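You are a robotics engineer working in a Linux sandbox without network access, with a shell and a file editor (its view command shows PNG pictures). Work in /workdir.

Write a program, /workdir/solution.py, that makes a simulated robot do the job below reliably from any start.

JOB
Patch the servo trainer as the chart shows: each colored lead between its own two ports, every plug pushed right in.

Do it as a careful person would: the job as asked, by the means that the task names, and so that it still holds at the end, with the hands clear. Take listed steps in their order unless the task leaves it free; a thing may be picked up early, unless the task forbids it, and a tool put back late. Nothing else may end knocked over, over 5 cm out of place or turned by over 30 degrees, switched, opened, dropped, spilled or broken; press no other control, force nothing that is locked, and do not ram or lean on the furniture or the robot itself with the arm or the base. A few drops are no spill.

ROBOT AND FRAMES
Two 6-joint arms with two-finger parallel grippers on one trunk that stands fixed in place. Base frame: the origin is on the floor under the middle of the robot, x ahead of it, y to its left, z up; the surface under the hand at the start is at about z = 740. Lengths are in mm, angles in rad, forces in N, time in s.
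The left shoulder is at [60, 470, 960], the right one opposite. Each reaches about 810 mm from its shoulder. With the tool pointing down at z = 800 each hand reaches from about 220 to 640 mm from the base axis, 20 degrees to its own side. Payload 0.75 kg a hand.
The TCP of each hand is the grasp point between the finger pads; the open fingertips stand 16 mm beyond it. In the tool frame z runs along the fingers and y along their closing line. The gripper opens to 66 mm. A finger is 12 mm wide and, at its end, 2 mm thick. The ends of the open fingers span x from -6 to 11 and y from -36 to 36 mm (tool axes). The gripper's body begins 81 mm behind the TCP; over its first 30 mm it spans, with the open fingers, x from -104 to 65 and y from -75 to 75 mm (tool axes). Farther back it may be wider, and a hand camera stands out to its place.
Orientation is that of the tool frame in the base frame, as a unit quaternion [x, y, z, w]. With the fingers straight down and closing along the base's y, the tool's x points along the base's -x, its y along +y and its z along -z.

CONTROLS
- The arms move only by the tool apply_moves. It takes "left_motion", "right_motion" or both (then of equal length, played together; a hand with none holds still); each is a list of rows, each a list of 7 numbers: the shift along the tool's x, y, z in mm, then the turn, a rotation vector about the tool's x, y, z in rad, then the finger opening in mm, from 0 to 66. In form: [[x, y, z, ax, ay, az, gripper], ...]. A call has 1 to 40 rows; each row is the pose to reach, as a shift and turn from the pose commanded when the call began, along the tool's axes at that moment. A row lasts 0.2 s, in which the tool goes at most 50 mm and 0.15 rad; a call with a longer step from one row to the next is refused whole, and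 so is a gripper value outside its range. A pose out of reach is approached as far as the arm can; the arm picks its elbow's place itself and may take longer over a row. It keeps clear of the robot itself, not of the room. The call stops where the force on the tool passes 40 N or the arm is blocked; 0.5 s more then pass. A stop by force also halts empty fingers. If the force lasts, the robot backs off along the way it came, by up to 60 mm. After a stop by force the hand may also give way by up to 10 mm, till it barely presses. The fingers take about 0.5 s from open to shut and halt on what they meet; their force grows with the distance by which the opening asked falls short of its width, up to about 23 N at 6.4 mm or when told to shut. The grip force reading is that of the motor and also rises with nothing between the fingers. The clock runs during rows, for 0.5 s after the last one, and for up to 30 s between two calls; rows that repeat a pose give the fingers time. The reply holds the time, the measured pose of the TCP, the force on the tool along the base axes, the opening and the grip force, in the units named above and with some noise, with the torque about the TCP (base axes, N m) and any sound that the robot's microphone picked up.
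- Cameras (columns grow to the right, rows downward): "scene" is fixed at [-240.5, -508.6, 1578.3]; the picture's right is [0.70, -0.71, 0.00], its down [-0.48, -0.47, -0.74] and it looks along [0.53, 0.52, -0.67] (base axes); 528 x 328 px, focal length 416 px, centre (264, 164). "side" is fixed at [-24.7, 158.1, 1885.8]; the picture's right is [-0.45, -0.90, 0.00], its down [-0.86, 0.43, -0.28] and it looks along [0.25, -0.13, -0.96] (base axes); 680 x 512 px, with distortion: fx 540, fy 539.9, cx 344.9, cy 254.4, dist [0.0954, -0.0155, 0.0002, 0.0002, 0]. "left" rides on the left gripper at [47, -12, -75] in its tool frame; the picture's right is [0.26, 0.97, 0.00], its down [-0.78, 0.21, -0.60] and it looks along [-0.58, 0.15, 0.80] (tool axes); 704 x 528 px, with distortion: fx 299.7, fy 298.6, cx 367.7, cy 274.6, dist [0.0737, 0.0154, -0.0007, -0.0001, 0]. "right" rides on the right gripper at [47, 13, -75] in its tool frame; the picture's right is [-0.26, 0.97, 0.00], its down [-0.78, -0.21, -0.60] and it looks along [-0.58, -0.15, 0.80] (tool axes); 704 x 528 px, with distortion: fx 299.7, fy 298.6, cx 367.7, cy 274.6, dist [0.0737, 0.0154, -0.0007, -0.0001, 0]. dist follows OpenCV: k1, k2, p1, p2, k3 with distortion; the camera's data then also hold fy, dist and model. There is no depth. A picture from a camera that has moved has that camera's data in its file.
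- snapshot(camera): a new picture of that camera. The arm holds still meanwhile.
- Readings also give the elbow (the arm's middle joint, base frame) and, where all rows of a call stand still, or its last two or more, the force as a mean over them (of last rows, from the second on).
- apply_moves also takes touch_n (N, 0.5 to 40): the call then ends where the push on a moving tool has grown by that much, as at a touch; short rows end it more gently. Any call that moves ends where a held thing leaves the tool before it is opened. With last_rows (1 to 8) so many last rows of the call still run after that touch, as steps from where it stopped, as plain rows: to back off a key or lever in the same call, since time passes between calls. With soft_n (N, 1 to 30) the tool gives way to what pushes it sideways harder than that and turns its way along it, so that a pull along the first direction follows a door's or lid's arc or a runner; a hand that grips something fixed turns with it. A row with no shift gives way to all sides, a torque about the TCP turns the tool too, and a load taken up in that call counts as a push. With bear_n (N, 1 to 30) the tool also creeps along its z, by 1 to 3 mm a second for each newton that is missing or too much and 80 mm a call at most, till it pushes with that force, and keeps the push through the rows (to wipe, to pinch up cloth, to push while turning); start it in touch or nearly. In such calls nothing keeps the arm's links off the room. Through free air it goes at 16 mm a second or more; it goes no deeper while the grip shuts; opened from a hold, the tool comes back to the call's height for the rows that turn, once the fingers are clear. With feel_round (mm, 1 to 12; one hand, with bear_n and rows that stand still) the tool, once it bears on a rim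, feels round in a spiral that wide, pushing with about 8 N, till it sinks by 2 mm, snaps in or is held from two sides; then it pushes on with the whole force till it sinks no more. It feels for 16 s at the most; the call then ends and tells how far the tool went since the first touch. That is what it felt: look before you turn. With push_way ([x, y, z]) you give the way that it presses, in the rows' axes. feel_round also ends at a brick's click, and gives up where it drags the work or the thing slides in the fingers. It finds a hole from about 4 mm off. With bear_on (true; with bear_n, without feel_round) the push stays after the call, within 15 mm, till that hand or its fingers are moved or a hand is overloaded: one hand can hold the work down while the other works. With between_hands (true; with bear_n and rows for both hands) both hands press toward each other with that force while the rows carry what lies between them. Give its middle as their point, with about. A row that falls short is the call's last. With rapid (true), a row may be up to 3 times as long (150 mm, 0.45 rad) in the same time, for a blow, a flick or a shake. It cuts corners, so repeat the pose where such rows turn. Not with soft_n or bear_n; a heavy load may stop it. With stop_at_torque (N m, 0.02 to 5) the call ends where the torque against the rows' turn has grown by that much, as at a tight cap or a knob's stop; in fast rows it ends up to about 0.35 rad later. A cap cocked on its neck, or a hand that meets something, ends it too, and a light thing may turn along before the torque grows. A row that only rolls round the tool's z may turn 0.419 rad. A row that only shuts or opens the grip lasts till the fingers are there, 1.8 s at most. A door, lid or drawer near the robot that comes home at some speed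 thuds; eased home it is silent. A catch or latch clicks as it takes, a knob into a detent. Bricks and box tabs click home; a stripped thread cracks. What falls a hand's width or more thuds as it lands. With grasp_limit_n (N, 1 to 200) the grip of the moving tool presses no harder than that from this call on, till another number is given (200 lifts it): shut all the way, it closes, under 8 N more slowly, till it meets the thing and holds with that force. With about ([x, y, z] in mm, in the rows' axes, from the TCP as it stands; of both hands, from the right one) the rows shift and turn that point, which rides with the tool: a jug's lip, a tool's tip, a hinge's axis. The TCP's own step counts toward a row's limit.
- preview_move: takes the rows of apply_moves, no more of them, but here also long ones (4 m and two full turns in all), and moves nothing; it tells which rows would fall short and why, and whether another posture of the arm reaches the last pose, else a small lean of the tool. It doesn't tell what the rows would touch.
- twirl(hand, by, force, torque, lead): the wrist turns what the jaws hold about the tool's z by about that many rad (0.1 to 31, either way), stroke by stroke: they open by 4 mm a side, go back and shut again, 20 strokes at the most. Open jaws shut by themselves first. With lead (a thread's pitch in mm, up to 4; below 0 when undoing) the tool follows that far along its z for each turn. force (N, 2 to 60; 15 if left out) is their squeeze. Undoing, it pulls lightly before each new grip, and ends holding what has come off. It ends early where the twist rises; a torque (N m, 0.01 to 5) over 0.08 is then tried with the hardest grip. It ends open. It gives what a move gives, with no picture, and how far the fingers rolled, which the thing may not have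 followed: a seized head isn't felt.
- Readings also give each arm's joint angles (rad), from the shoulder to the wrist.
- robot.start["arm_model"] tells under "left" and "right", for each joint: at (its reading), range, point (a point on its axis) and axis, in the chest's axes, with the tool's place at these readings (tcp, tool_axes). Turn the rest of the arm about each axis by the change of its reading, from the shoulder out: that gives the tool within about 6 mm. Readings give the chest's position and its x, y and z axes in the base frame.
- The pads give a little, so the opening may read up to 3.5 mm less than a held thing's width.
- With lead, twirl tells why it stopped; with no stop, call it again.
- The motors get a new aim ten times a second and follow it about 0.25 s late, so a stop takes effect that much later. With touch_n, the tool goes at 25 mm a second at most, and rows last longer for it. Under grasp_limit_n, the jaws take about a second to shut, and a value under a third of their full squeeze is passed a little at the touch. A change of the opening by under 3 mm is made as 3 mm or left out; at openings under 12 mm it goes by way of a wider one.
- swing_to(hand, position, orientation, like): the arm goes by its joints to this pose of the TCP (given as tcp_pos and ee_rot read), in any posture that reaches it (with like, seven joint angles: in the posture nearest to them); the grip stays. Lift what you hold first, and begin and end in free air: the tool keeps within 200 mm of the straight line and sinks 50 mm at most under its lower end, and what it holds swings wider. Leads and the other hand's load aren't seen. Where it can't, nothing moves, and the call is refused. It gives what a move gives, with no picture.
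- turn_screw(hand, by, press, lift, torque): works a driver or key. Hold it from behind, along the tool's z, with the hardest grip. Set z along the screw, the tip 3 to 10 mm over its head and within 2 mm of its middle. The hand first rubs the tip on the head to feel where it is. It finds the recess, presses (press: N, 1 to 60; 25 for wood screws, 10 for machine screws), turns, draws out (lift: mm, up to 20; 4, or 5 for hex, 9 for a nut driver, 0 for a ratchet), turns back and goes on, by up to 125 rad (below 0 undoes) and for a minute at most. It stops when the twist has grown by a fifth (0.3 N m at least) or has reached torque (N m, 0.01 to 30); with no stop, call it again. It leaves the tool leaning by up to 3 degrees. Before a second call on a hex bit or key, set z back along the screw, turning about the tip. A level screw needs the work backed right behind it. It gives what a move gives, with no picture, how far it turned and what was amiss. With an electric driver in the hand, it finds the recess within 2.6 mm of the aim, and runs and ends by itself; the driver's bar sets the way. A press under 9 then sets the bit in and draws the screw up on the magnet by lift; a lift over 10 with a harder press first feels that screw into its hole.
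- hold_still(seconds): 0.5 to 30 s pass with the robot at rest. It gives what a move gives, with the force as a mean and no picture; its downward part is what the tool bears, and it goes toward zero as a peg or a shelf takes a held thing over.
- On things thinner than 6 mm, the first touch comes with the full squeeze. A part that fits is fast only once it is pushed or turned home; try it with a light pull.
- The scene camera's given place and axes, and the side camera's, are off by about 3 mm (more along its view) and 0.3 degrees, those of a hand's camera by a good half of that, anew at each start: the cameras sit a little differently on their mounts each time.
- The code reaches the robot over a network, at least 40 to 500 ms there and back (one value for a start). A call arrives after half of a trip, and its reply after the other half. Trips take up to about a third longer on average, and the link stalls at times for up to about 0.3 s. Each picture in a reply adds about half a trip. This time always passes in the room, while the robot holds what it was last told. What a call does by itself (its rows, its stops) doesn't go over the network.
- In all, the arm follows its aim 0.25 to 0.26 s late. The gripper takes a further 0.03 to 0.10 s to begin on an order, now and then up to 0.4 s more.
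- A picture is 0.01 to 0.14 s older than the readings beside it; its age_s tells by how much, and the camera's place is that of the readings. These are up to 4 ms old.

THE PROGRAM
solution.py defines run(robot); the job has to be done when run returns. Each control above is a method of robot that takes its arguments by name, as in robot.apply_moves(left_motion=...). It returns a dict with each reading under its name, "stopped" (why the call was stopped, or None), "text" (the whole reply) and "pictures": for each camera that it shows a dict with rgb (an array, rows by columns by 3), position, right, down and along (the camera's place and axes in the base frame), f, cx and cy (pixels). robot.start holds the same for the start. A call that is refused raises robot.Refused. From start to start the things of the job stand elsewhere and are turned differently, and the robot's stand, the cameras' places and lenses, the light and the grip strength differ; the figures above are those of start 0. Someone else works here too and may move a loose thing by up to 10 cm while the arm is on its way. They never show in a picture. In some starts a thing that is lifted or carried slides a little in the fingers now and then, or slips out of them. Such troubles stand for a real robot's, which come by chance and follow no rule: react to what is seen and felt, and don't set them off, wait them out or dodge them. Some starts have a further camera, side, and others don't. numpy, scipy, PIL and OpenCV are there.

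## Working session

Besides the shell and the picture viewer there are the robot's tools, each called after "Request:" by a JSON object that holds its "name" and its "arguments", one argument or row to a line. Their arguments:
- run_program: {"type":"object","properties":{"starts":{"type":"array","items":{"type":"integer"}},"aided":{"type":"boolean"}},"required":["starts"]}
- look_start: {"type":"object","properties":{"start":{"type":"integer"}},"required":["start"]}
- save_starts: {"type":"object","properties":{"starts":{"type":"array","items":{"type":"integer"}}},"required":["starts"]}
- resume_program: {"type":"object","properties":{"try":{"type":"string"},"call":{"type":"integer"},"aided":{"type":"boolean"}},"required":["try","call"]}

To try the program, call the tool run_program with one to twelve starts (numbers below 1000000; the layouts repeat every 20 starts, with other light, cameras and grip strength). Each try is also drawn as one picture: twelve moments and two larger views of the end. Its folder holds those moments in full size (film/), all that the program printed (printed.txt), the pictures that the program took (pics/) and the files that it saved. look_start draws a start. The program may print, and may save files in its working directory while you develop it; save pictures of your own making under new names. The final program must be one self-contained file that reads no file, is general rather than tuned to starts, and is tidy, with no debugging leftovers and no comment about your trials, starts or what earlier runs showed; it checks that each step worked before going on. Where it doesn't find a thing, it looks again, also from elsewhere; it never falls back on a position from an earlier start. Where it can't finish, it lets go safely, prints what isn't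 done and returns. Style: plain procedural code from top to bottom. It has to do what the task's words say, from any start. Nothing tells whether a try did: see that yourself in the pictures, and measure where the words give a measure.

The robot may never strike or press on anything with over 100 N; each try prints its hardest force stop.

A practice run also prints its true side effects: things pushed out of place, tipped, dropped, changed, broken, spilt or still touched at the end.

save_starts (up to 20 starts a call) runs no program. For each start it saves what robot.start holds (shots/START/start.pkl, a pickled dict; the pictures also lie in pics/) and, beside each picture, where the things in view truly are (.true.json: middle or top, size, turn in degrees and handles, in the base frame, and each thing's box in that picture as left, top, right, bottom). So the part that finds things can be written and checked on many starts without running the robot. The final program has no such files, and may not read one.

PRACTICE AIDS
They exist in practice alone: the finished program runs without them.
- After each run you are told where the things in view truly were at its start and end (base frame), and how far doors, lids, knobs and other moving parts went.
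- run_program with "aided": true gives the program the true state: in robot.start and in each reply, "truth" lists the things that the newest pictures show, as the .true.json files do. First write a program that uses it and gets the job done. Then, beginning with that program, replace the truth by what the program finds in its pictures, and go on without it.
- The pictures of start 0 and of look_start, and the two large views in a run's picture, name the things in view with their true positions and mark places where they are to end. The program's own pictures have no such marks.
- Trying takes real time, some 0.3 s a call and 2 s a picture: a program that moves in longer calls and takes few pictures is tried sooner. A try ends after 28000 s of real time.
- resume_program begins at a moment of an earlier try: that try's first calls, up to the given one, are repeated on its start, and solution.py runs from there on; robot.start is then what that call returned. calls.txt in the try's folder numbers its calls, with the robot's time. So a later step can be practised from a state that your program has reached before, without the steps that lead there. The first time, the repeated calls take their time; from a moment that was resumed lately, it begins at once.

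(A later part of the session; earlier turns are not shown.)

```bash
cd /workdir; cat src/f_route.py src/g_start.py src/h_chart.py src/i_plan.py
```

```text
# ---------------------------------------------------------------- keeping clear

FINGER_SECTIONS = np.array([(-80, -26, 18, 7, 30), (-55, -31, 28, 7, 30), (-35, -22, 16, 5, 26), (0, -9, 10, 1.5, 10),
                            (16, -3, 7, 0, 2)])
HAND_BLOCKS = (((-40, -75, -110), (28, 75, -75)), ((35, -28, -100), (62, 28, -68)),
               ((-118, -22, -140), (-40, 22, -85)), ((-40, -45, -200), (40, 45, -110)))
FIXTURES = (((0, -BOX_SIZE[1], -10), BOX_SIZE), ((35, -358, -10), (65, 358, 12)),
            ((52, -300, 0), (106, -247, 122)), ((135, -600, 0), (400, 600, 300)))
STAND_X, STAND_Z = 180.0, 840.0


def block_points(low, high, step):
    axes = [np.linspace(a, b, int((b - a) / step) + 2) for a, b in zip(low, high)]
    return np.stack(np.meshgrid(*axes), -1).reshape(-1, 3)


def finger_points():
    rows = []
    for z in np.linspace(-80, 16, 17):
        front, back, inner, outer = (np.interp(z, FINGER_SECTIONS[:, 0], column) for column in FINGER_SECTIONS.T[1:])
        rows += [(x, y, z) for x in np.linspace(front, back, 4) for y in (inner, outer)]
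    return np.array(rows)


BODY_POINTS = np.concatenate([block_points(low, high, 15) for low, high in HAND_BLOCKS])
FINGER_POINTS = finger_points()


def box_distance(points, low, high):
    beyond = np.maximum(np.subtract(low, points), np.subtract(points, high))
    return (np.linalg.norm(np.maximum(beyond, 0), axis=1) + np.minimum(beyond.max(1), 0)).min(initial=50.0)


def plugged_box(port):
    return (TAIL - BODY_HALF - 4, PORT_Y[port] - 8, PORT_Z - 8), (0, PORT_Y[port] + 8, PORT_Z + 8)


def clearance(hand, q, opening, floor=-5.0, held=None):
    """The hand's least distance from the trainer, the plugs in it and the stand, and its fingers' from floor."""
    fingers = np.r_[on_finger(FINGER_POINTS, 1, opening), on_finger(FINGER_POINTS, -1, opening)]
    if held is not None:
        fingers = np.r_[fingers, carry(held, [(x, 0, 0) for x in (TAIL, 0, BODY_HALF, 32, PIN_TIP + 3)])]
    points, tool = np.r_[fingers, BODY_POINTS], true_pose(hand, q)
    local = carry(inv(S["trainer"]) @ tool, points)
    gaps = [local[:len(fingers), 2].min() - floor, local[len(fingers):, 2].min() - 18]
    near = local[(local[:, 0] > -80) & (local[:, 2] < 320)]
    gaps += [box_distance(near, *box) for box in FIXTURES + tuple(plugged_box(port) for port in S["plugged"])]
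    for frame in (tool, motor_pose(hand, q)):
        placed = carry(frame, points)
        gaps.append(np.maximum(placed[:, 0] - STAND_X, placed[:, 2] - STAND_Z).min())
    return min(gaps)


def route(hand, start, goal, lift, step):
    """Postures from start to goal: the wrist's joints turn evenly while the TCP goes over an arch of this height."""
    first, last = motor_pose(hand, start)[:3, 3], motor_pose(hand, goal)[:3, 3]
    turning = np.abs(goal - start)[3:].sum()
    count = int(max((np.linalg.norm(last - first) + 2 * lift) / step, turning / 0.14)) + 2
    q, path = start, []
    for u in np.arange(1, count) / count:
        point = first + u * (last - first) + [0, 0, lift * np.sin(np.pi * u) ** 0.5]
        q = np.r_[q[:3], (start + u * (goal - start))[3:]]
        for _ in range(5):
            miss = point - motor_pose(hand, q)[:3, 3]
            jac = jacobian(hand, q)[:, :3]
            q[:3] += np.clip(np.linalg.solve(jac.T @ jac + 100 * np.eye(3), jac.T @ miss), -0.2, 0.2)
            q[2] = np.clip(q[2], 0.6, 2.9)
        path.append(q)
    return path + [goal]


def best_route(hand, start, goal, opening, step=40, held=None):
    """The lowest route that keeps clear, with its least clearance."""
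    def room(q):
        return clearance(hand, q, opening, 20, held)

    wanted, best = min(room(start), room(goal), 15) - 1, None
    for lift in (0, 25, 60) if held is not None else (0, 25, 60, 120, 180):
        path = route(hand, start, goal, lift, step)
        least = min(room(q) for q in path)
        if best is None or least > best[1] + 1:
            best = path, least
        if least >= wanted:
            break
    return best


def parking(hand):
    return joints_for(hand, tool_at([290, SIDE[hand] * 490, 1030], 0, 10))


def rise(hand):
    """Draw the hand straight up from wherever it is low."""
    here = hand_pose(hand)
    height = TABLE_Z + 110 - here[2, 3]
    if height > 10:
        go(hand, shift(0, 0, height) @ here, 15, rest=0)


def park(hand):
    if np.abs(S[hand]["q"] - parking(hand)).max() > 0.2:
        rise(hand)
        if not follow(hand, best_route(hand, S[hand]["q"], parking(hand), 66)[0], rest=0):
            swing(hand, parking(hand))


def travel(hand, goal, grip):
    """Take an empty hand to a posture, once the other hand is out of the way."""
    park(OTHER[hand])
    for _ in range(2):
        path, least = best_route(hand, S[hand]["q"], goal, max(grip, S[hand]["opening"]))
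        if least > 0 and follow(hand, path, grip):
            return True
        say("travel failed", least)  #D
        park(hand)
        set_grip(hand, grip)
    return False


def look_at(point, distance, tilts=(-7, 8, 22), yaws=(0,), hands=HANDS):
    """A picture with this point of the trainer's frame in its clear part, from the handiest side, or None."""
    point = carry(S["trainer"], point)
    options = []
    for hand, share, tilt, yaw, roll in itertools.product(hands, (1.0, 0.8, 0.65), tilts, yaws, (0, 15, 30)):
        tool = tool_at(np.zeros(3), yaw, tilt, -SIDE[hand] * roll) @ turn("z", SIDE[hand] * 15)
        tool[:3, 3] = point - carry(tool @ S[hand]["mount"], np.array([0, -0.51, 0.86]) * distance * share)
        q = posture(hand, tool)
        if q is not None:
            cost = strain(q) + 10 * (1 - share) + abs(tilt - tilts[0]) / 15 + roll / 15 + abs(yaw - yaws[0]) / 30
            options.append((cost + np.abs(q - S[hand]["q"])[:3].max(), hand, q))
    for _, hand, q in sorted(options, key=lambda option: option[0]):
        if clearance(hand, q, 66, 60) > 15:
            return look(hand) if travel(hand, q, 66) else None
    return None


# ---------------------------------------------------------------- getting bearings

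BEARING_POSES = ((-210, 150, 260, -15, 40), (-140, 100, 190, -30, 40), (-120, 150, 130, 15, 35), (-190, 250, 110, -45, 20),
                 (-140, 330, 140, -80, 25), (-190, 100, 100, 0, 5), (-130, 80, 125, 60, 30))


def likely_trainers(pictures):
    fits = []
    for picture in pictures:
        view = make_view(picture)
        for guess in trainer_guesses(view):
            fits.append((track_trainer(view, inv(view["pose"]) @ guess, (3, 2, 2), (5.0, 0.005))["hits"], guess))
    return [guess for _, guess in sorted(fits, key=lambda fit: -fit[0])]


def learn_hand(hand):
    """Look at the trainer from several postures to learn where this hand truly is."""
    views, found = [], 0
    for x, y, z, yaw, tilt in BEARING_POSES:
        place = [S["trainer"][0, 3] + x, SIDE[hand] * y, TABLE_Z + z]
        q = posture(hand, tool_at(place, SIDE[hand] * yaw, tilt))
        if q is None or clearance(hand, q, 66, 40) < 10 or not travel(hand, q, 66):
            continue
        views.append(look(hand))
        fit = sight_trainer(views[-1], S["trainer"], 0.05 if found else 0.13)
        say(hand, "sight", fit["hits"], round(fit["share"], 2))  #D
        if add_sight(views[-1], fit):
            found += 1
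            calibrate()
        elif not found and len(views) == 2:
            break
    if found < 3:
        return False
    off = find_fingers(views)
    miss = calibrate()
    say(hand, off, miss, S["trainer"][:3, 3], S[hand]["errors"] * np.repeat([57.3, 57.3, 1, 57.3], 3))  #D
    return True


def get_bearings(robot):
    """Find the trainer and calibrate both hands on it."""
    for hand in HANDS:
        set_up_arm(hand, robot.start)
    take_readings(robot.start)
    for hand in HANDS:
        swing(hand, parking(hand))
    pictures = [robot.start["pictures"][name] for name in ("side", "scene") if name in robot.start["pictures"]]
    for attempt in range(4):
        if attempt:
            camera = ("scene", "left", "right")[attempt - 1]
            pictures = [S["robot"].snapshot(camera=camera)["pictures"][camera]]
        S["trainer"], S["sights"] = likely_trainers(pictures)[0], []
        say("trainer guess", S["trainer"][:3, 3])  #D
        if all(learn_hand(hand) for hand in HANDS):
            return True
        for hand in HANDS:
            S[hand]["errors"] = np.zeros(12)
            swing(hand, parking(hand))
    return False


# ---------------------------------------------------------------- the chart

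CHART_X, CHART_Z = 245.0, 190.0


def wiring_in(view):
    """Each color's two ports, from the chart's row of dots, which is spaced like the ports; None if unreadable."""
    y, z = np.meshgrid(np.arange(450, -450, -1.0), np.arange(CHART_Z + 170, CHART_Z - 130, -1.0))
    uv = project(view, carry(S["trainer"], np.stack([np.full_like(y, CHART_X), y, z], -1)))
    rgb = cv2.GaussianBlur(sample(view["rgb"], uv, 0.0), (0, 0), 1.2) + 5
    ink = rgb / cv2.morphologyEx(rgb, cv2.MORPH_CLOSE, np.ones((25, 25), np.uint8))
    ink[sample(view["clear"], uv, 0.0) < 0.99] = 1.0
    red, blue = ink[..., 0] - ink[..., 1], ink[..., 2] - ink[..., 1]
    hue = np.degrees(np.arctan2(blue, red))
    nearest = np.argmin([np.abs(wrap(hue - middle)) for middle, _, _ in HUES.values()], axis=0)
    marks = [cv2.morphologyEx(((nearest == k) & (np.hypot(red, blue) > 0.17)).astype(np.uint8), cv2.MORPH_OPEN,
                              np.ones((3, 3), np.uint8)) for k in range(len(HUES))]
    rows, columns = y.shape
    lines = []
    for slope in np.arange(-0.16, 0.161, 0.005):
        across = np.clip((np.arange(rows)[:, None] + slope * (np.arange(columns) - columns / 2)).round().astype(int), 0, rows - 1)
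        sheared = np.array([mark[across, np.arange(columns)] for mark in marks])
        runs = (sheared[..., 1:] > sheared[..., :-1]).sum(-1)
        for row in np.flatnonzero((runs == 2).all(0) & (sheared.sum(-1) < 45).all(0)):
            lines.append((int(sheared[:, row].sum()), sheared[:, row], ink[across[row], np.arange(columns)].mean(1)))
    for _, profiles, shade in sorted(lines, key=lambda item: -item[0])[:20]:
        dots = sorted((np.mean(run), color) for profile, color in zip(profiles, HUES)
                      for run in ndimage.value_indices(ndimage.label(profile)[0], ignore_value=0).values())
        if len(dots) != 10:
            continue
        at, fits = np.array([column for column, _ in dots]), []
        for black in itertools.combinations(range(12), 2):
            others = np.delete(np.arange(12), black)
            a, b, c = np.linalg.lstsq(np.c_[PORT_Y[others], np.ones(10), -at * PORT_Y[others]], at, rcond=None)[0]
            expected = (a * PORT_Y + b) / (c * PORT_Y + 1)
            if np.interp(expected[list(black)], np.arange(columns), shade).max() < 0.6:
                fits.append((np.abs(expected[others] - at).max(), black, others))
        if fits and min(fit[0] for fit in fits) < 3.5:
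            _, black, others = min(fits, key=lambda fit: fit[0])
            return {"black": black, **{color: tuple(int(port) for port, dot in zip(others, dots) if dot[1] == color)
                                       for color in HUES}}
    return None


def read_chart():
    """Look at the chart, from other places too if need be, till two readings agree."""
    readings = []
    for y, distance, z in ((-40, 400, 0), (40, 400, 0), (0, 450, -30), (-120, 450, 0), (120, 450, 0), (0, 350, 30)):
        view = look_at((CHART_X, y, CHART_Z + z), distance, tilts=(60, 50, 70))
        wiring = view and wiring_in(view)
        if wiring and wiring in readings:
            return wiring
        readings += [wiring] if wiring else []
    return readings[0] if len(readings) == 1 else None


# ---------------------------------------------------------------- what lies where

def local(t):
    return inv(S["trainer"]) @ t


def free_ports(color):
    return [port for port in S["wiring"][color] if port not in S["plugged"]]


def lying(color):
    return [plug for plug in S["lying"] if plug["color"] == color]


def cord_length(color):
    return np.ptp(PORT_Y[list(S["wiring"][color])]) + 180


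def note_table(view):
    """Bring the map of the cords and the list of loose plugs up to date with a picture."""
    if view is None:
        return
    flats, shown = flat_masks(view, 4.0)
    for color in COLORS:
        S["cords"][color][shown] = flats[color][shown]
    found = plugs_on_table(view, [color for color in COLORS if free_ports(color)])
    for plug in S["lying"]:
        outline = carry(local(plug["pose"]), block_points((-20, -9, 0), (20, 9, 0), 8))
        again = [new for new in found if new["color"] == plug["color"] and apart(new["pose"], plug["pose"]) < 25]
        for new in again:
            if new["sure"] < min(0.5, plug["sure"]):
                new["pose"] = new["pose"] @ turn("z", 180 * (new["pose"][:3, 0] @ plug["pose"][:3, 0] < 0))
                new["sure"] = plug["sure"]
        if not again and on_map(shown.astype(np.float32), outline).min() < 0.5:
            found.append({**plug, "view": None})
    found = [{"view": view, **plug} for plug in found]
    found.sort(key=lambda plug: -(plug["share"] + min(plug["sure"], 0.5) + 0.3 * (plug["view"] is view)))
    S["lying"] = [plug for color in COLORS
                  for plug in [plug for plug in found if plug["color"] == color][:len(free_ports(color))]]


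def forget(plug):
    S["lying"] = [other for other in S["lying"] if other is not plug]


def on_map(layer, points):
    return sample(layer, (points[..., 1::-1] - [MAP_Y[0, 0], MAP_X[0, 0]]) / MAP_STEP, 0.0)


def litter(color, points):
    """The share of these points of the trainer's frame on which other leads lie."""
    return np.max([on_map(S["cords"][other], points) for other in COLORS if other != color], axis=0).mean(-1)


def missing():
    return [color for color in COLORS if len(lying(color)) < len(free_ports(color))]


def search_table(near, everywhere=False):
    """Look over the table, the nearest places first, till every loose plug is known."""
    rounds = (([(x, y) for x in (-230, -70) for y in (-400, -150, 150, 400)], 400, (-7, 8, 22)),
              ([(x, y) for x in (-30, -150, -260) for y in (-480, -280, -60, 60, 280, 480)], 300, (22, 8, -7)))
    for spots, distance, tilts in rounds:
        while spots and (everywhere or missing()):
            near = min(spots, key=lambda spot: np.hypot(spot[0] - near[0], spot[1] - near[1]))
            spots.remove(near)
            note_table(look_at((*near, 0), distance, tilts))
        everywhere = False
    say("search done; missing", missing())  #D


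# ---------------------------------------------------------------- planning

OPEN, HOVER, GATE_DEPTH, GATE_RISE, DETOUR = 22.0, 45.0, -85.0, 25.0, 10.0


def all_grasps():
    """Ways to take a lying plug, as the tool's pose in its frame, with the lowest fingertip just over the table."""
    grasps = []
    for (station, a), (tilt, b), roll, flip in itertools.product(
            ((-3, 0), (4, 1), (-9, 1.5), (32, 7)), ((25, 0), (15, 1), (35, 2), (5, 3)), (0, 10, -10, 20, -20, 28, -28), (0, 180)):
        t, r = np.radians(tilt), np.radians(abs(roll))
        bite = (BODY_R - 0.5 - 5 * np.sin(t) * np.cos(r) - 10.5 * np.sin(r)) / (np.cos(t) * np.cos(r))
        if bite > 0.9:
            grasps.append({"tool": tool_at([station, 0, 0], flip, tilt, roll) @ shift(-2, 0, bite - 16), "station": station,
                           "name": (station, tilt, roll, flip), "cost": a + b + 1.5 * (abs(roll) / 10) ** 1.7,
                           "direct": not flip and station < BODY_HALF and abs(roll) <= 10})
    return grasps


GRASPS = all_grasps()


def levelled(plug):
    return pose(pos=plug[:3, 3]) @ turn("z", heading(plug))


def pinched(held):
    """A plug's pose in the tool's frame once the fingers have squared it up, its z toward the wrist."""
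    pitch = np.degrees(np.arctan2(-held[2, 0], held[0, 0]))
    return shift(held[0, 3], 0, held[2, 3]) @ turn("y", pitch) @ turn("x", 180 * (abs(pitch) < 90))


def port_pose(port, trainer=None):
    return (S["trainer"] if trainer is None else trainer) @ shift(0, PORT_Y[port], PORT_Z)


def tool_for(socket, held, roll, depth, aside=0.0, above=0.0):
    """The tool's pose that puts the held plug's tip this deep into a port."""
    return socket @ shift(depth - PIN_TIP, aside, above) @ turn("x", roll) @ inv(held)


def way_in(hand, held, port):
    """The cost and the roll of the best way for this hand to bring the held plug into a port, or None."""
    options = []
    for roll in (0, 10, -10, 20, -20):
        gate = posture(hand, tool_for(port_pose(port), held, roll, GATE_DEPTH, 0, GATE_RISE))
        deep = posture(hand, tool_for(port_pose(port), held, roll, 20))
        if gate is not None and deep is not None:
            options.append((max(strain(gate), strain(deep)) + abs(roll) / 10, roll, deep))
    for cost, roll, deep in sorted(options, key=lambda option: option[0]):
        if clearance(hand, deep, OPEN) > 2:
            return cost, roll
    return None


def best_grasp(color, plug, port, limit=np.inf, grasps=GRASPS, hands=HANDS):
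    """The cheapest grasp of a lying plug; it is direct if the same grip can take the plug into the port."""
    plug, best, ways = levelled(plug), None, {}
    crowding = {station: 25 * litter(color, carry(local(plug), block_points((station - 8, -14, 0), (station + 8, 14, 0), 2)))
                for station in {grasp["station"] for grasp in grasps}}
    ranked = [(grasp["cost"] + crowding[grasp["station"]] + 3 * S["tried"].count((color, grasp["name"])), grasp) for grasp in grasps]
    for base, grasp in sorted(ranked, key=lambda item: item[0]):
        for hand in hands if base + DETOUR * (not grasp["direct"]) < limit else ():
            tool = plug @ grasp["tool"]
            low = posture(hand, tool)
            high = None if low is None else posture(hand, shift(0, 0, HOVER) @ tool)
            if high is None:
                continue
            key = (hand,) + grasp["name"][:2]
            if grasp["direct"] and key not in ways:
                ways[key] = way_in(hand, pinched(inv(grasp["tool"])), port)
            way = grasp["direct"] and ways[key]
            cost = base + max(strain(low), strain(high)) + (min(way[0], DETOUR) if way else DETOUR)
            if cost < limit:
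                gap = min(clearance(hand, low, OPEN), clearance(hand, high, OPEN))
                cost += max(4 - gap, 0)
                if gap > 1 and cost < limit:
                    best, limit = {"cost": cost, "hand": hand, "grasp": grasp, "tool": tool, "direct": bool(way)}, cost
    return best


def spot_cost(color, spots):
    """How ill-suited these places of the trainer's frame are for a loose plug to lie."""
    spots = np.asarray(spots, float)
    around = spots[..., None, :2] + block_points((-24, -24, 0), (24, 24, 0), 4)[::2, :2]
    under_ports = np.clip(spots[..., 0] + 130, 0, None) * (np.abs(spots[..., 1]) < BOX_SIZE[1] + 40)
    by_stand = np.clip(STAND_X + 90 - S["trainer"][0, 3] - spots[..., 0], 0, None)
    return 20 * litter(color, around) + under_ports / 6 + by_stand / 15


def best_lane(plug, mate, port):
    """How far from the face to carry a plug so that its loose mate is dragged to a good place: cost, lane, place."""
    start, options = local(plug["pose"])[:2, 3], []
    for lane in (GATE_DEPTH - PIN_TIP, -180, -225):
        end, length = local(mate["pose"])[:2, 3], cord_length(plug["color"]) + 35
        for a, b in itertools.pairwise([start, (lane, PORT_Y[port]), (-30, PORT_Y[port])]):
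            for point in np.linspace(a, b, 20):
                end = point + (end - point) * min(1, length / (np.linalg.norm(end - point) + 1e-6))
        dragged = np.linalg.norm(end - local(mate["pose"])[:2, 3]) > 15
        options.append((float(spot_cost(plug["color"], end)) * dragged - lane / 60 - 2, lane, end))
    return min(options, key=lambda option: option[0])


def harm(plug, port):
    """What filling this port now does to loose plugs: it may shut them in, or pin down a cord that must move."""
    total = 0.0
    for other in S["lying"]:
        x, y = local(other["pose"])[:2, 3] - [0, PORT_Y[port]]
        if other is not plug and abs(y) < 55:
            total += 50 if x > -90 else 4 if x > -150 else 0
        if other["color"] != plug["color"] and all(y * (PORT_Y[own] - PORT_Y[port]) < 0 for own in S["wiring"][other["color"]]):
            beneath = block_points((-140, PORT_Y[port] - 10, 0), (-10, PORT_Y[port] + 10, 0), 2)
            total += 8 * (on_map(S["cords"][other["color"]], beneath).mean() > 0.015)
    return total


def next_job():
    """The loose plug to take next with its port; aside is set if it only has to be moved out of the way."""
    jobs = []
    for plug in S["lying"]:
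        color, (x, y) = plug["color"], local(plug["pose"])[:2, 3]
        mate = next((other for other in lying(color) if other is not plug), None)
        for port in free_ports(color):
            job = {"plug": plug, "port": port, "lane": GATE_DEPTH - PIN_TIP, "mate": mate, "aside": False}
            cost = abs(y - PORT_Y[port]) / 150 - x / 60 + 4 * S["setbacks"].count(color) - 12 * (len(free_ports(color)) == 1)
            if mate:
                drag_cost, job["lane"], job["end"] = best_lane(plug, mate, port)
                twin = sum(S["wiring"][color]) - port
                cost += drag_cost + 12 * ((job["end"][1] - PORT_Y[port]) * (PORT_Y[twin] - PORT_Y[port]) < 0)
            jobs.append((cost + harm(plug, port), job))
            if x > -90 and abs(y) < BOX_SIZE[1] + 25:
                jobs.append((cost + 40, {**job, "aside": True}))
    best, least = None, np.inf
    for cost, job in sorted(jobs, key=lambda item: item[0]):
        plan = best_grasp(job["plug"]["color"], job["plug"]["pose"], job["port"], least - cost) if cost < least else None
        if plan:
            best, least = {**job, **plan}, cost + plan["cost"]
    return best


def best_spot(hand, held, color, port, start):
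    """The tool's pose for laying the held plug where it can be taken straight to its port, or at least nearer to that."""
    grid = np.array(list(itertools.product(range(-130, -260, -30), range(-440, 441, 40), range(-135, 181, 45))), float)
    start = local(start)
    costs = (spot_cost(color, grid) + np.hypot(*(grid[:, :2] - start[:2, 3]).T) / 100
             + np.abs(grid[:, 1] - PORT_Y[port]) / 150 + np.abs(wrap(grid[:, 2] - heading(start))) / 45)
    tails = grid[:, :2] + TAIL * np.c_[np.cos(np.radians(grid[:, 2])), np.sin(np.radians(grid[:, 2]))]
    for anchor in set(S["wiring"][color]) & set(S["plugged"]):
        costs[np.hypot(tails[:, 0] + 60, tails[:, 1] - PORT_Y[anchor]) > cord_length(color) - 45] = np.inf
    fingers = np.r_[on_finger(FINGER_POINTS, 1, 17), on_finger(FINGER_POINTS, -1, 17)]
    best, least = None, np.inf
    for k in np.argsort(costs):
        spot = S["trainer"] @ shift(grid[k, 0], grid[k, 1], BODY_R + 1) @ turn("z", grid[k, 2])
        for roll in (0, 15, -15) if costs[k] < least else ():
            tool = spot @ turn("x", roll) @ inv(held)
            tool = shift(0, 0, max(1 - carry(local(tool), fingers)[:, 2].min(), 0)) @ tool
            low, high = posture(hand, tool), posture(hand, shift(0, 0, HOVER) @ tool)
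            if low is not None and high is not None and clearance(hand, low, OPEN) > 3:
                cost = costs[k] + strain(low) + abs(roll) / 15
                onward = best_grasp(color, spot, port, min(least - cost, DETOUR))
                cost += onward["cost"] if onward else DETOUR + 5
                if cost < least:
                    best, least = tool, cost
                break
    return best
```

```bash
cd /workdir; cat src/j_act.py src/k_main.py src/dev.py mk.sh off.py sh.py zs.py
```

```text
# ---------------------------------------------------------------- taking and laying down

LIFT = 65.0


def hover(job):
    """Go over the job's plug and look at it closely; the job takes the grasp that suits what is seen."""
    color = job["plug"]["color"]
    for _ in range(3):
        hand, before = job["hand"], job["plug"]["pose"]
        if not travel(hand, posture(hand, shift(0, 0, HOVER) @ job["tool"]), OPEN):
            return False
        view = look(hand)
        note_table(view)
        seen = [plug for plug in lying(color) if plug["view"] is view and apart(plug["pose"], before) < 70]
        if not seen:
            say("not seen from hover")  #D
            S["lying"] = [plug for plug in S["lying"] if plug["color"] != color or apart(plug["pose"], before) > 1]
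            return False
        plug = min(seen, key=lambda plug: apart(plug["pose"], before))
        best = best_grasp(color, plug["pose"], job["port"])
        same = best and best_grasp(color, plug["pose"], job["port"], best["cost"] + 3, [job["grasp"]], [hand])
        say("hover", where(plug["pose"]), brief(plug), best and (best["grasp"]["name"], round(best["cost"], 1)), bool(same))  #D
        if best is None:
            return False
        job.update(same or best, plug=plug)
        if same and apart(plug["pose"], before) < 20 and plug["pose"][:3, 0] @ before[:3, 0] > 0.9:
            return True
    return False


def holding(hand):
    return abs(S[hand]["opening"] - S[hand]["width"]) < 2


def pick_up(job):
    """Close the fingers on the job's plug and lift it."""
    hand, tool = job["hand"], job["tool"]
    S[hand]["width"] = 2 * (BODY_R if job["grasp"]["station"] < BODY_HALF else PIN_R) - 1
    steer(hand, [shift(0, 0, height) @ tool for height in (20, 8, 3, 0)])
    miss = apart(hand_pose(hand), tool)
    if miss < 4:
        set_grip(hand, 0)
    say("grip", (inv(levelled(job["plug"]["pose"])) @ hand_pose(hand) @ inv(job["grasp"]["tool"]))[:3, 3], S[hand]["opening"], S[hand]["force"])  #D
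    S[hand]["held"] = pinched(inv(hand_pose(hand)) @ levelled(job["plug"]["pose"]))
    if holding(hand):
        forget(job["plug"])
        go(hand, shift(0, 0, HOVER) @ tool, 8, rest=0)
        go(hand, shift(0, 0, LIFT) @ tool, 10, rest=0)
    return holding(hand)


def let_go(hand):
    """Open the fingers where they are and draw the hand up."""
    follow(hand, [S[hand]["q"]])
    set_grip(hand, OPEN)
    go(hand, shift(0, 0, 30) @ hand_pose(hand), 8, rest=0)
    rise(hand)


def carry_to(hand, tool):
    q = posture(hand, tool)
    if q is not None:
        follow(hand, best_route(hand, S[hand]["q"], q, OPEN, 22, S[hand]["held"])[0])
    return q is not None and holding(hand) and apart(hand_pose(hand), tool) < 10


def lay_down(job):
    """Lay the held plug on a free spot, or else back where it came from; returns the place."""
    hand, held = job["hand"], S[job["hand"]]["held"]
    tool = best_spot(hand, held, job["plug"]["color"], job["port"], job["plug"]["pose"])
    for tool in ([] if tool is None else [tool]) + [job["tool"]]:
        say("lay down at", where(tool @ held))  #D
        if holding(hand) and carry_to(hand, shift(0, 0, HOVER) @ tool):
            steer(hand, [shift(0, 0, height) @ tool for height in (10, 0)])
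            break
    place = local(hand_pose(hand))[:2, 3]
    let_go(hand)
    return place


# ---------------------------------------------------------------- plugging in

HOME = 30.0
AIMS = ((0, 1), (0, 4), (0, -2), (2.5, 2), (-2.5, 2), (0, 6.5))


def check_grip(view, color):
    """Measure anew how the plug sits in the fingers; False if it cannot be made out."""
    hand = view["hand"]
    tool, held = true_pose(hand, view["q"]), S[hand]["held"]

    def worth(fit):
        return fit["hits"] + fit["pin"] + fit["ends"]

    best = fit_plug(view, color, tool @ held, (2.0, 0.5, 1.2, 0.05, 0.015), (8, 5, 4, 3, 2), 0.5)
    if best["share"] < 0.7 or best["pin"] < 10:
        starts = [tool @ held @ shift(x, 0, 0) @ turn("y", pitch) for x in range(-15, 16, 5) for pitch in range(-36, 37, 12)]
        for start in starts:
            fit = fit_plug(view, color, start, (4.0, 0.5, 2.0, 0.12, 0.015), (8, 4, 3, 2), 0.5)
            best = fit if worth(fit) > worth(best) + 6 else best
    change = untwist(inv(held) @ inv(tool) @ best["pose"])
    say("grip check", brief(best), change[:3], np.degrees(change[4:]))  #D
    if worth(best) < 20:
        return False
    S[hand]["held"] = inv(tool) @ best["pose"]
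    return True


def socket_in(view, port):
    """A port's pose as this picture shows it."""
    fit = track_trainer(view, inv(view["pose"]) @ S["trainer"], (6, 4, 3, 2, 2), (2.0, 0.006))
    socket = port_pose(port, view["pose"] @ fit["seen"] if fit["hits"] >= 20 and fit["share"] > 0.45 else None)
    say("socket", fit["hits"], round(fit["share"], 2), (inv(port_pose(port)) @ socket)[:3, 3])  #D
    return socket


def tip_in(hand, socket):
    return carry(inv(socket) @ hand_pose(hand) @ S[hand]["held"], [PIN_TIP, 0, 0])


def feed(hand, socket, roll, aim):
    """Feed the pin in by small steps, so that it bears only lightly if it misses the hole."""
    held, stalls = S[hand]["held"], 0
    lead = steer(hand, [tool_for(socket, held, roll, depth, *aim) for depth in (-9, -6, -3.5)])
    trace = []  #D
    for _ in range(0 if lead is None else 18):
        before = tip_in(hand, socket)
        trace.append(before.round(1).tolist())  #D
        if before[0] > 17 or stalls == 2 or not holding(hand):
            break
        if 5 < before[0] < 9:
            aim = before[1:]
        goal = pose(pos=lead) @ tool_for(socket, held, roll, before[0] + 3.5, *aim)
        if not go(hand, goal, push=socket[:3, 0] * (5 if before[0] > 7 else 2 * stalls)):
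            break
        stalls = stalls + 1 if tip_in(hand, socket)[0] < before[0] + 0.7 else 0
    say("feed", trace[:1], [t[0] for t in trace], trace[-1:], S[hand]["force"])  #D
    return tip_in(hand, socket)[0] > 11 and holding(hand)


def plug_in(job):
    """Carry the held plug to its port and put its pin in far enough to stay."""
    hand, color, port = job["hand"], job["plug"]["color"], job["port"]
    for attempt, aim in enumerate(AIMS):
        way = way_in(hand, S[hand]["held"], port)
        if way is None:
            return False
        gate = tool_for(port_pose(port), S[hand]["held"], way[1], GATE_DEPTH, 0, GATE_RISE)
        if attempt == 0 and job["lane"] < GATE_DEPTH - PIN_TIP:
            carry_to(hand, pose(pos=S["trainer"][:3, 0] * (job["lane"] - GATE_DEPTH + PIN_TIP)) @ gate)
        if not (holding(hand) and carry_to(hand, gate)):
            return False
        check_grip(look(hand), color)
        way = way_in(hand, S[hand]["held"], port)
        if way is None:
            return False
        roll = way[1]
        steer(hand, [tool_for(port_pose(port), S[hand]["held"], roll, depth, 0, above) for depth, above in ((-40, 8), (-14, 1))], 12)
        if not holding(hand):
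            return False
        view = look(hand)
        check_grip(view, color)
        socket = socket_in(view, port)
        if feed(hand, socket, roll, aim):
            follow(hand, [S[hand]["q"]])
            check_grip(look(hand), color)
            tip = tip_in(hand, socket)
            say("tip", tip)  #D
            if tip[0] > 10 and np.hypot(*tip[1:]) < 7:
                return True
        go(hand, pose(pos=socket[:3, 0] * -(tip_in(hand, socket)[0] + 30)) @ hand_pose(hand), 6)
    return False


def pusher(socket, x, tilt, roll):
    """The tool's pose with its fingertips' front corners just under a port's axis, at x."""
    return socket @ shift(x, 0, 0) @ turn("x", roll) @ tool_at([0, 0, -2.5], 0, tilt) @ shift(3, 0, -16)


def seated_depth(view, socket, color):
    """How deep the plug of this color sits in a port, or None if the picture shows none there."""
    fits = [fit_plug(view, color, socket @ shift(depth - PIN_TIP), (4.0, 0.5, 0.3, 0.02, 0.02), (5, 3, 2, 2), 0.0)
            for depth in (30, 26, 22, 18, 14, 10)]
    best = max(fits, key=lambda fit: fit["hits"] + fit["ends"])
    depth = (inv(socket) @ best["pose"])[0, 3] + PIN_TIP
    say("seated", color, round(depth, 1), brief(best))  #D
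    return depth if best["hits"] >= 12 and best["ends"] >= 3 and depth < HOME + 2.5 else None


def push(hand, socket, tilt, roll, depth):
    """Close the fingers loosely behind a plug's body and push it in till it goes no farther."""
    rear, end = depth - PIN_TIP - BODY_HALF, HOME - PIN_TIP - BODY_HALF + 3

    def corner():
        return carry(inv(socket) @ hand_pose(hand), [-3, 0, 16])

    lead = steer(hand, [shift(0, 0, height) @ pusher(socket, rear - 6, tilt, roll) for height in (30, 10, 0)], 12)
    if lead is not None and abs(corner()[2] + 2.5) < 3:
        set_grip(hand, 8)
        force = 10
        trace = []  #D
        for _ in range(20):
            before = corner()[0]
            moved = go(hand, pose(pos=lead * [0, 1, 1]) @ pusher(socket, min(before + 1.5, end), tilt, roll),
                       push=socket[:3, 0] * force, rest=2)
            stalled = corner()[0] < before + 0.5
            trace.append(f"{force}:{corner()[0] + 64:.1f}/{-S[hand]['force'] @ socket[:3, 0]:.0f}")  #D
            if not moved or (stalled and (np.linalg.norm(S[hand]["force"]) > 37 or force > 44 or before > end - 2.5 and force > 26)):
                break
            force = max(force + 3 * (corner()[0] < before + 1.2), 23)
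        say("push", " ".join(trace), corner()[1:])  #D
        go(hand, pusher(socket, corner()[0] - 3, tilt, roll))
    set_grip(hand, OPEN)
    go(hand, shift(-4, 0, 30) @ hand_pose(hand), 8, rest=0)


def press_home(port):
    """Look at the plug in a port and push it till it is right in; returns the last picture."""
    socket, color, options, view, unseen = port_pose(port), S["plugged"][port], [], None, 0
    for hand, tilt, roll in itertools.product(HANDS, (25, 32), (0, 10, -10, 20, -20)):
        over = posture(hand, shift(0, 0, 95) @ pusher(socket, -20, tilt, roll))
        low = [posture(hand, pusher(socket, x, tilt, roll)) for x in (-55, -31)]
        if over is not None and all(q is not None for q in low):
            cost = strain(low[1]) + abs(roll) / 10 + (tilt - 25) / 10 + 0.3 * np.abs(over - S[hand]["q"]).max()
            options.append([cost, hand, tilt, roll, over])
    for attempt in range(6 if options else 0):
        option = min(options, key=lambda option: option[0])
        _, hand, tilt, roll, over = option
        option[0] += 0.7 * attempt
        if not travel(hand, over, OPEN):
            continue
        view = look(hand)
        socket = socket_in(view, port)
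        depth = seated_depth(view, socket, color)
        if depth is None:
            option[0] += 2
            unseen += 1
            if unseen == 3:
                del S["plugged"][port]
                break
        elif depth > HOME - (1.5 if attempt else 0.8):
            S["home"].add(port)
            break
        else:
            push(hand, socket, tilt, roll, depth)
    return view


# ---------------------------------------------------------------- the job

def do_job(job):
    """Take one plug to its port, or to a better place, and look at what that changed."""
    color, port = job["plug"]["color"], job["port"]
    place = local(job["plug"]["pose"])[:2, 3]
    say("JOB", color, where(job["plug"]["pose"]), "->", port, job["hand"], job["grasp"]["name"], round(job["cost"], 1), job["direct"], job["aside"], job["lane"])  #D
    if not hover(job):
        S["setbacks"].append(color)
        S["tried"].append((color, job["grasp"]["name"]))
        return place
    hand = job["hand"]
    if not pick_up(job):
        say("pick failed")  #D
        S["setbacks"].append(color)
        S["tried"].append((color, job["grasp"]["name"]))
        let_go(hand)
    elif job["direct"] and not job["aside"] and plug_in(job):
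        S["plugged"][port] = color
        let_go(hand)
        press_home(port)
        place = job.get("end", (-130, PORT_Y[port]))
    else:
        S["tried"].append((color, job["grasp"]["name"]))
        place = lay_down(job)
    S["lying"] = [plug for plug in S["lying"] if plug["color"] != color]
    S["cords"][color][:] = 0
    return place


def check_all():
    """Look along the ports once more and push in whatever is not right in."""
    view, S["home"] = None, set()
    for port in sorted(S["plugged"]):
        depth = view and seated_depth(view, socket_in(view, port), S["plugged"][port])
        if depth and depth > HOME - 1:
            S["home"].add(port)
        else:
            view = press_home(port)


def patch():
    search_table((-230, 400), everywhere=True)
    checks = 0
    for _ in range(60):
        job = next_job()
        if job:
            place = do_job(job)
            note_table(look_at((place[0], place[1], 0), 330))
            search_table(place)
        elif len(S["home"]) == len(PORT_Y) and checks or checks == 3:
            return
        else:
            checks += 1
            check_all()
            search_table((-130, 0), everywhere=len(S["plugged"]) < len(PORT_Y))


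def run(robot):
    S.update(robot=robot, plugged={}, home=set(), lying=[], tried=[], setbacks=[],
             cords={color: np.zeros(MAP_X.shape, np.float32) for color in COLORS})
    S["robot"] = wrap_robot(robot)  #D
    if not get_bearings(robot):
        print("Not done: the trainer was not found, so nothing is patched.")
        return
    S["wiring"] = read_chart()
    if S["wiring"]:
        patch()
    for hand in HANDS:
        park(hand)
    if not S["wiring"]:
        print("Not done: the chart could not be read, so nothing is patched.")
        return
    undone = [f"{color} in port {port + 1}" for color in COLORS for port in S["wiring"][color] if port not in S["home"]]
    print("Not done: " + ", ".join(undone) + "." if undone else "All twelve plugs are right in.")

import pickle,time as _time
np.set_printoptions(suppress=True,linewidth=200,precision=1)
LOG=[]
_f=open('log.txt','w')
def say(*a):
    print(f"[{S.get('calls',0)} v{len(VIEWS)-1}]",*a,file=_f);_f.flush()
def wrap_robot(robot):
    class W: pass
    w=W();w.Refused=robot.Refused;w.start=robot.start
    def mk(n):
        def f(**k):
            r=getattr(robot,n)(**k);S['calls']=S.get('calls',0)+1;S['t']=r.get('time',S.get('t',0))
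            LOG.append((n,k,{a:b for a,b in r.items() if a!='pictures'}))
            if r.get('stopped') or 'short' in r['text']: say('STOP',r['stopped'],[l for l in r['text'].split('\n') if not l.startswith(('left_','right_','chest','time'))])
            return r
        return f
    for n in ('apply_moves','snapshot','swing_to','hold_still','preview_move'): setattr(w,n,mk(n))
    return w
VIEWS=[]
_look=look
def look(hand):
    v=_look(hand);VIEWS.append({**{k:x for k,x in v.items() if k not in('rgb','gray','clear')},'jpg':cv2.imencode('.png',v['rgb'].astype(np.uint8))[1],'call':S['calls'],'held':S[hand].get('held'),'plugged':dict(S['plugged'])});say('look',len(VIEWS)-1,hand[0]) if False else None;return v
def dump():
    pickle.dump((LOG,VIEWS,state()),open('log.pkl','wb'))
def resume(robot,path):
    S.update(pickle.load(open('/workdir/runs/'+path+'/log.pkl','rb'))[2]);S['robot']=wrap_robot(robot)
def extra(r): return [l for l in r['text'].split('\n') if not l.startswith(('left_','right_','chest','time','left j','right j'))]

def state(): return {**{k:v for k,v in S.items() if k!='robot'},'lying':[{**p,'view':None} for p in S['lying']]}
def where(p):T=local(p);return f"({T[0,3]:.0f},{T[1,3]:.0f},{T[2,3]:.1f},{heading(T):.0f})"
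def brief(f): return f"h{f['hits']} s{f['share']:.2f} e{f['ends']} p{f['pin']}"
STATES={}
_next_job=next_job
def next_job():
    import copy;st=state();st['cords']={c:(m*255).astype(np.uint8) for c,m in st['cords'].items()};STATES[S['calls']]=zlib.compress(pickle.dumps(st),1);return _next_job()
import zlib
_run=run
def run(robot):
    try: _run(robot)
    finally: dump();pickle.dump(STATES,open('states.pkl','wb'));say('END',S.get('t'),sorted(S['home']))
def resume(robot,path,call):
    S.update(pickle.loads(zlib.decompress(pickle.load(open('/workdir/runs/'+path+'/states.pkl','rb'))[call])));S['robot']=wrap_robot(robot)
    S['cords']={c:m.astype(np.float32)/255 for c,m in S['cords'].items()}
#!/bin/bash
cd /workdir; cat src/[a-k]_*.py src/dev.py $1 > solution.py; python3 -m py_compile solution.py && wc -l solution.py
import pickle,time,glob,json,sys
exec(''.join(open(f).read() for f in sorted(glob.glob('src/[a-k]_*.py'))))
from lib0 import mont
np.set_printoptions(suppress=True,linewidth=200,precision=2)
def say(*a):print(*a)
def load(run):
    LOG,V,S0=pickle.load(open(glob.glob(f'runs/{run}*/log.pkl')[0],'rb'))
    S.clear();S.update(S0)
    for v in V:
        if 'jpg' in v:continue
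        v['rgb']=v['rgb'].astype(np.float32);v['gray']=cv2.GaussianBlur(v['rgb'].mean(2),(0,0),.7)
    return LOG,V
def repose(v):
    v['pose']=true_pose(v['hand'],v['q'])@S[v['hand']]['mount'];return v
def u8(a,g=1): return np.clip(255*(np.maximum(np.nan_to_num(a),0)/255.)**g,0,255).astype(np.uint8)
def save(name,im): cv2.imwrite('v/'+name+'.png',np.ascontiguousarray(im[:,:,::-1]))
def plane(v,T,xr,yr,s,g=1,grid=10):
    X,Y=np.meshgrid(np.arange(*xr,s),np.arange(*yr,s));im=u8(sample(v['rgb'],project(v,carry(T,np.stack([X,Y,X*0],-1))),0.),g).copy()
    if grid:
        for x in range(int(np.ceil(xr[0]/grid))*grid,int(xr[1]),grid):
            c=int(round((x-xr[0])/s));im[::4,c]=(255,0,255) if x else (255,0,0);cv2.putText(im,str(x),(c+1,9),0,.33,(0,0,255),1)
        for y in range(int(np.ceil(yr[0]/grid))*grid,int(yr[1]),grid):
            c=int(round((y-yr[0])/s));im[c,::4]=(255,0,255) if y else (255,0,0);cv2.putText(im,str(y),(0,c-1),0,.33,(0,0,255),1)
    return im

def get(V,k):
    v=dict(V[k])
    if 'jpg' in v:v['rgb']=cv2.imdecode(v['jpg'],1).astype(np.float32);v['gray']=cv2.GaussianBlur(v['rgb'].mean(2),(0,0),.7);S['plugged']=v['plugged']
    return place_view(v)
def where(p):T=local(p);return f"({T[0,3]:.0f},{T[1,3]:.0f},{T[2,3]:.1f},{heading(T):.0f})"
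def brief(f): return f"h{f['hits']} s{f['share']:.2f} e{f['ends']} p{f['pin']}"
exec(open('off.py').read())
LOG,V=load(sys.argv[1]);ks=eval(sys.argv[2]);n=int(sys.argv[3]) if len(sys.argv)>3 else 3
ims=[]
for k in ks:
    im=u8(get(V,k)['rgb'],.7).copy();cv2.putText(im,f"{k%len(V)} {V[k]['hand'][0]} c{V[k]['call']}",(5,25),0,.8,(255,0,255),2);ims.append(im)
w=min(704,1600//n);mont(ims,n,'v/a.png',(w,w*3//4))
exec(open('off.py').read())
LOG,V=load(sys.argv[1]);ks=eval(sys.argv[2])
ims=[]
for k in ks:
    v=get(V,k);x0,y0=(320,130) if v['hand']=='left' else (300,130)
    im=cv2.resize(u8(v['rgb'],.55)[y0:y0+200,x0:x0+110],None,fx=2.5,fy=2.5,interpolation=cv2.INTER_CUBIC);cv2.putText(im,f"{k%len(V)} c{v['call']}",(5,25),0,.8,(255,0,255),2);ims.append(im)
mont(ims,min(len(ims),6),'v/a.png')
```

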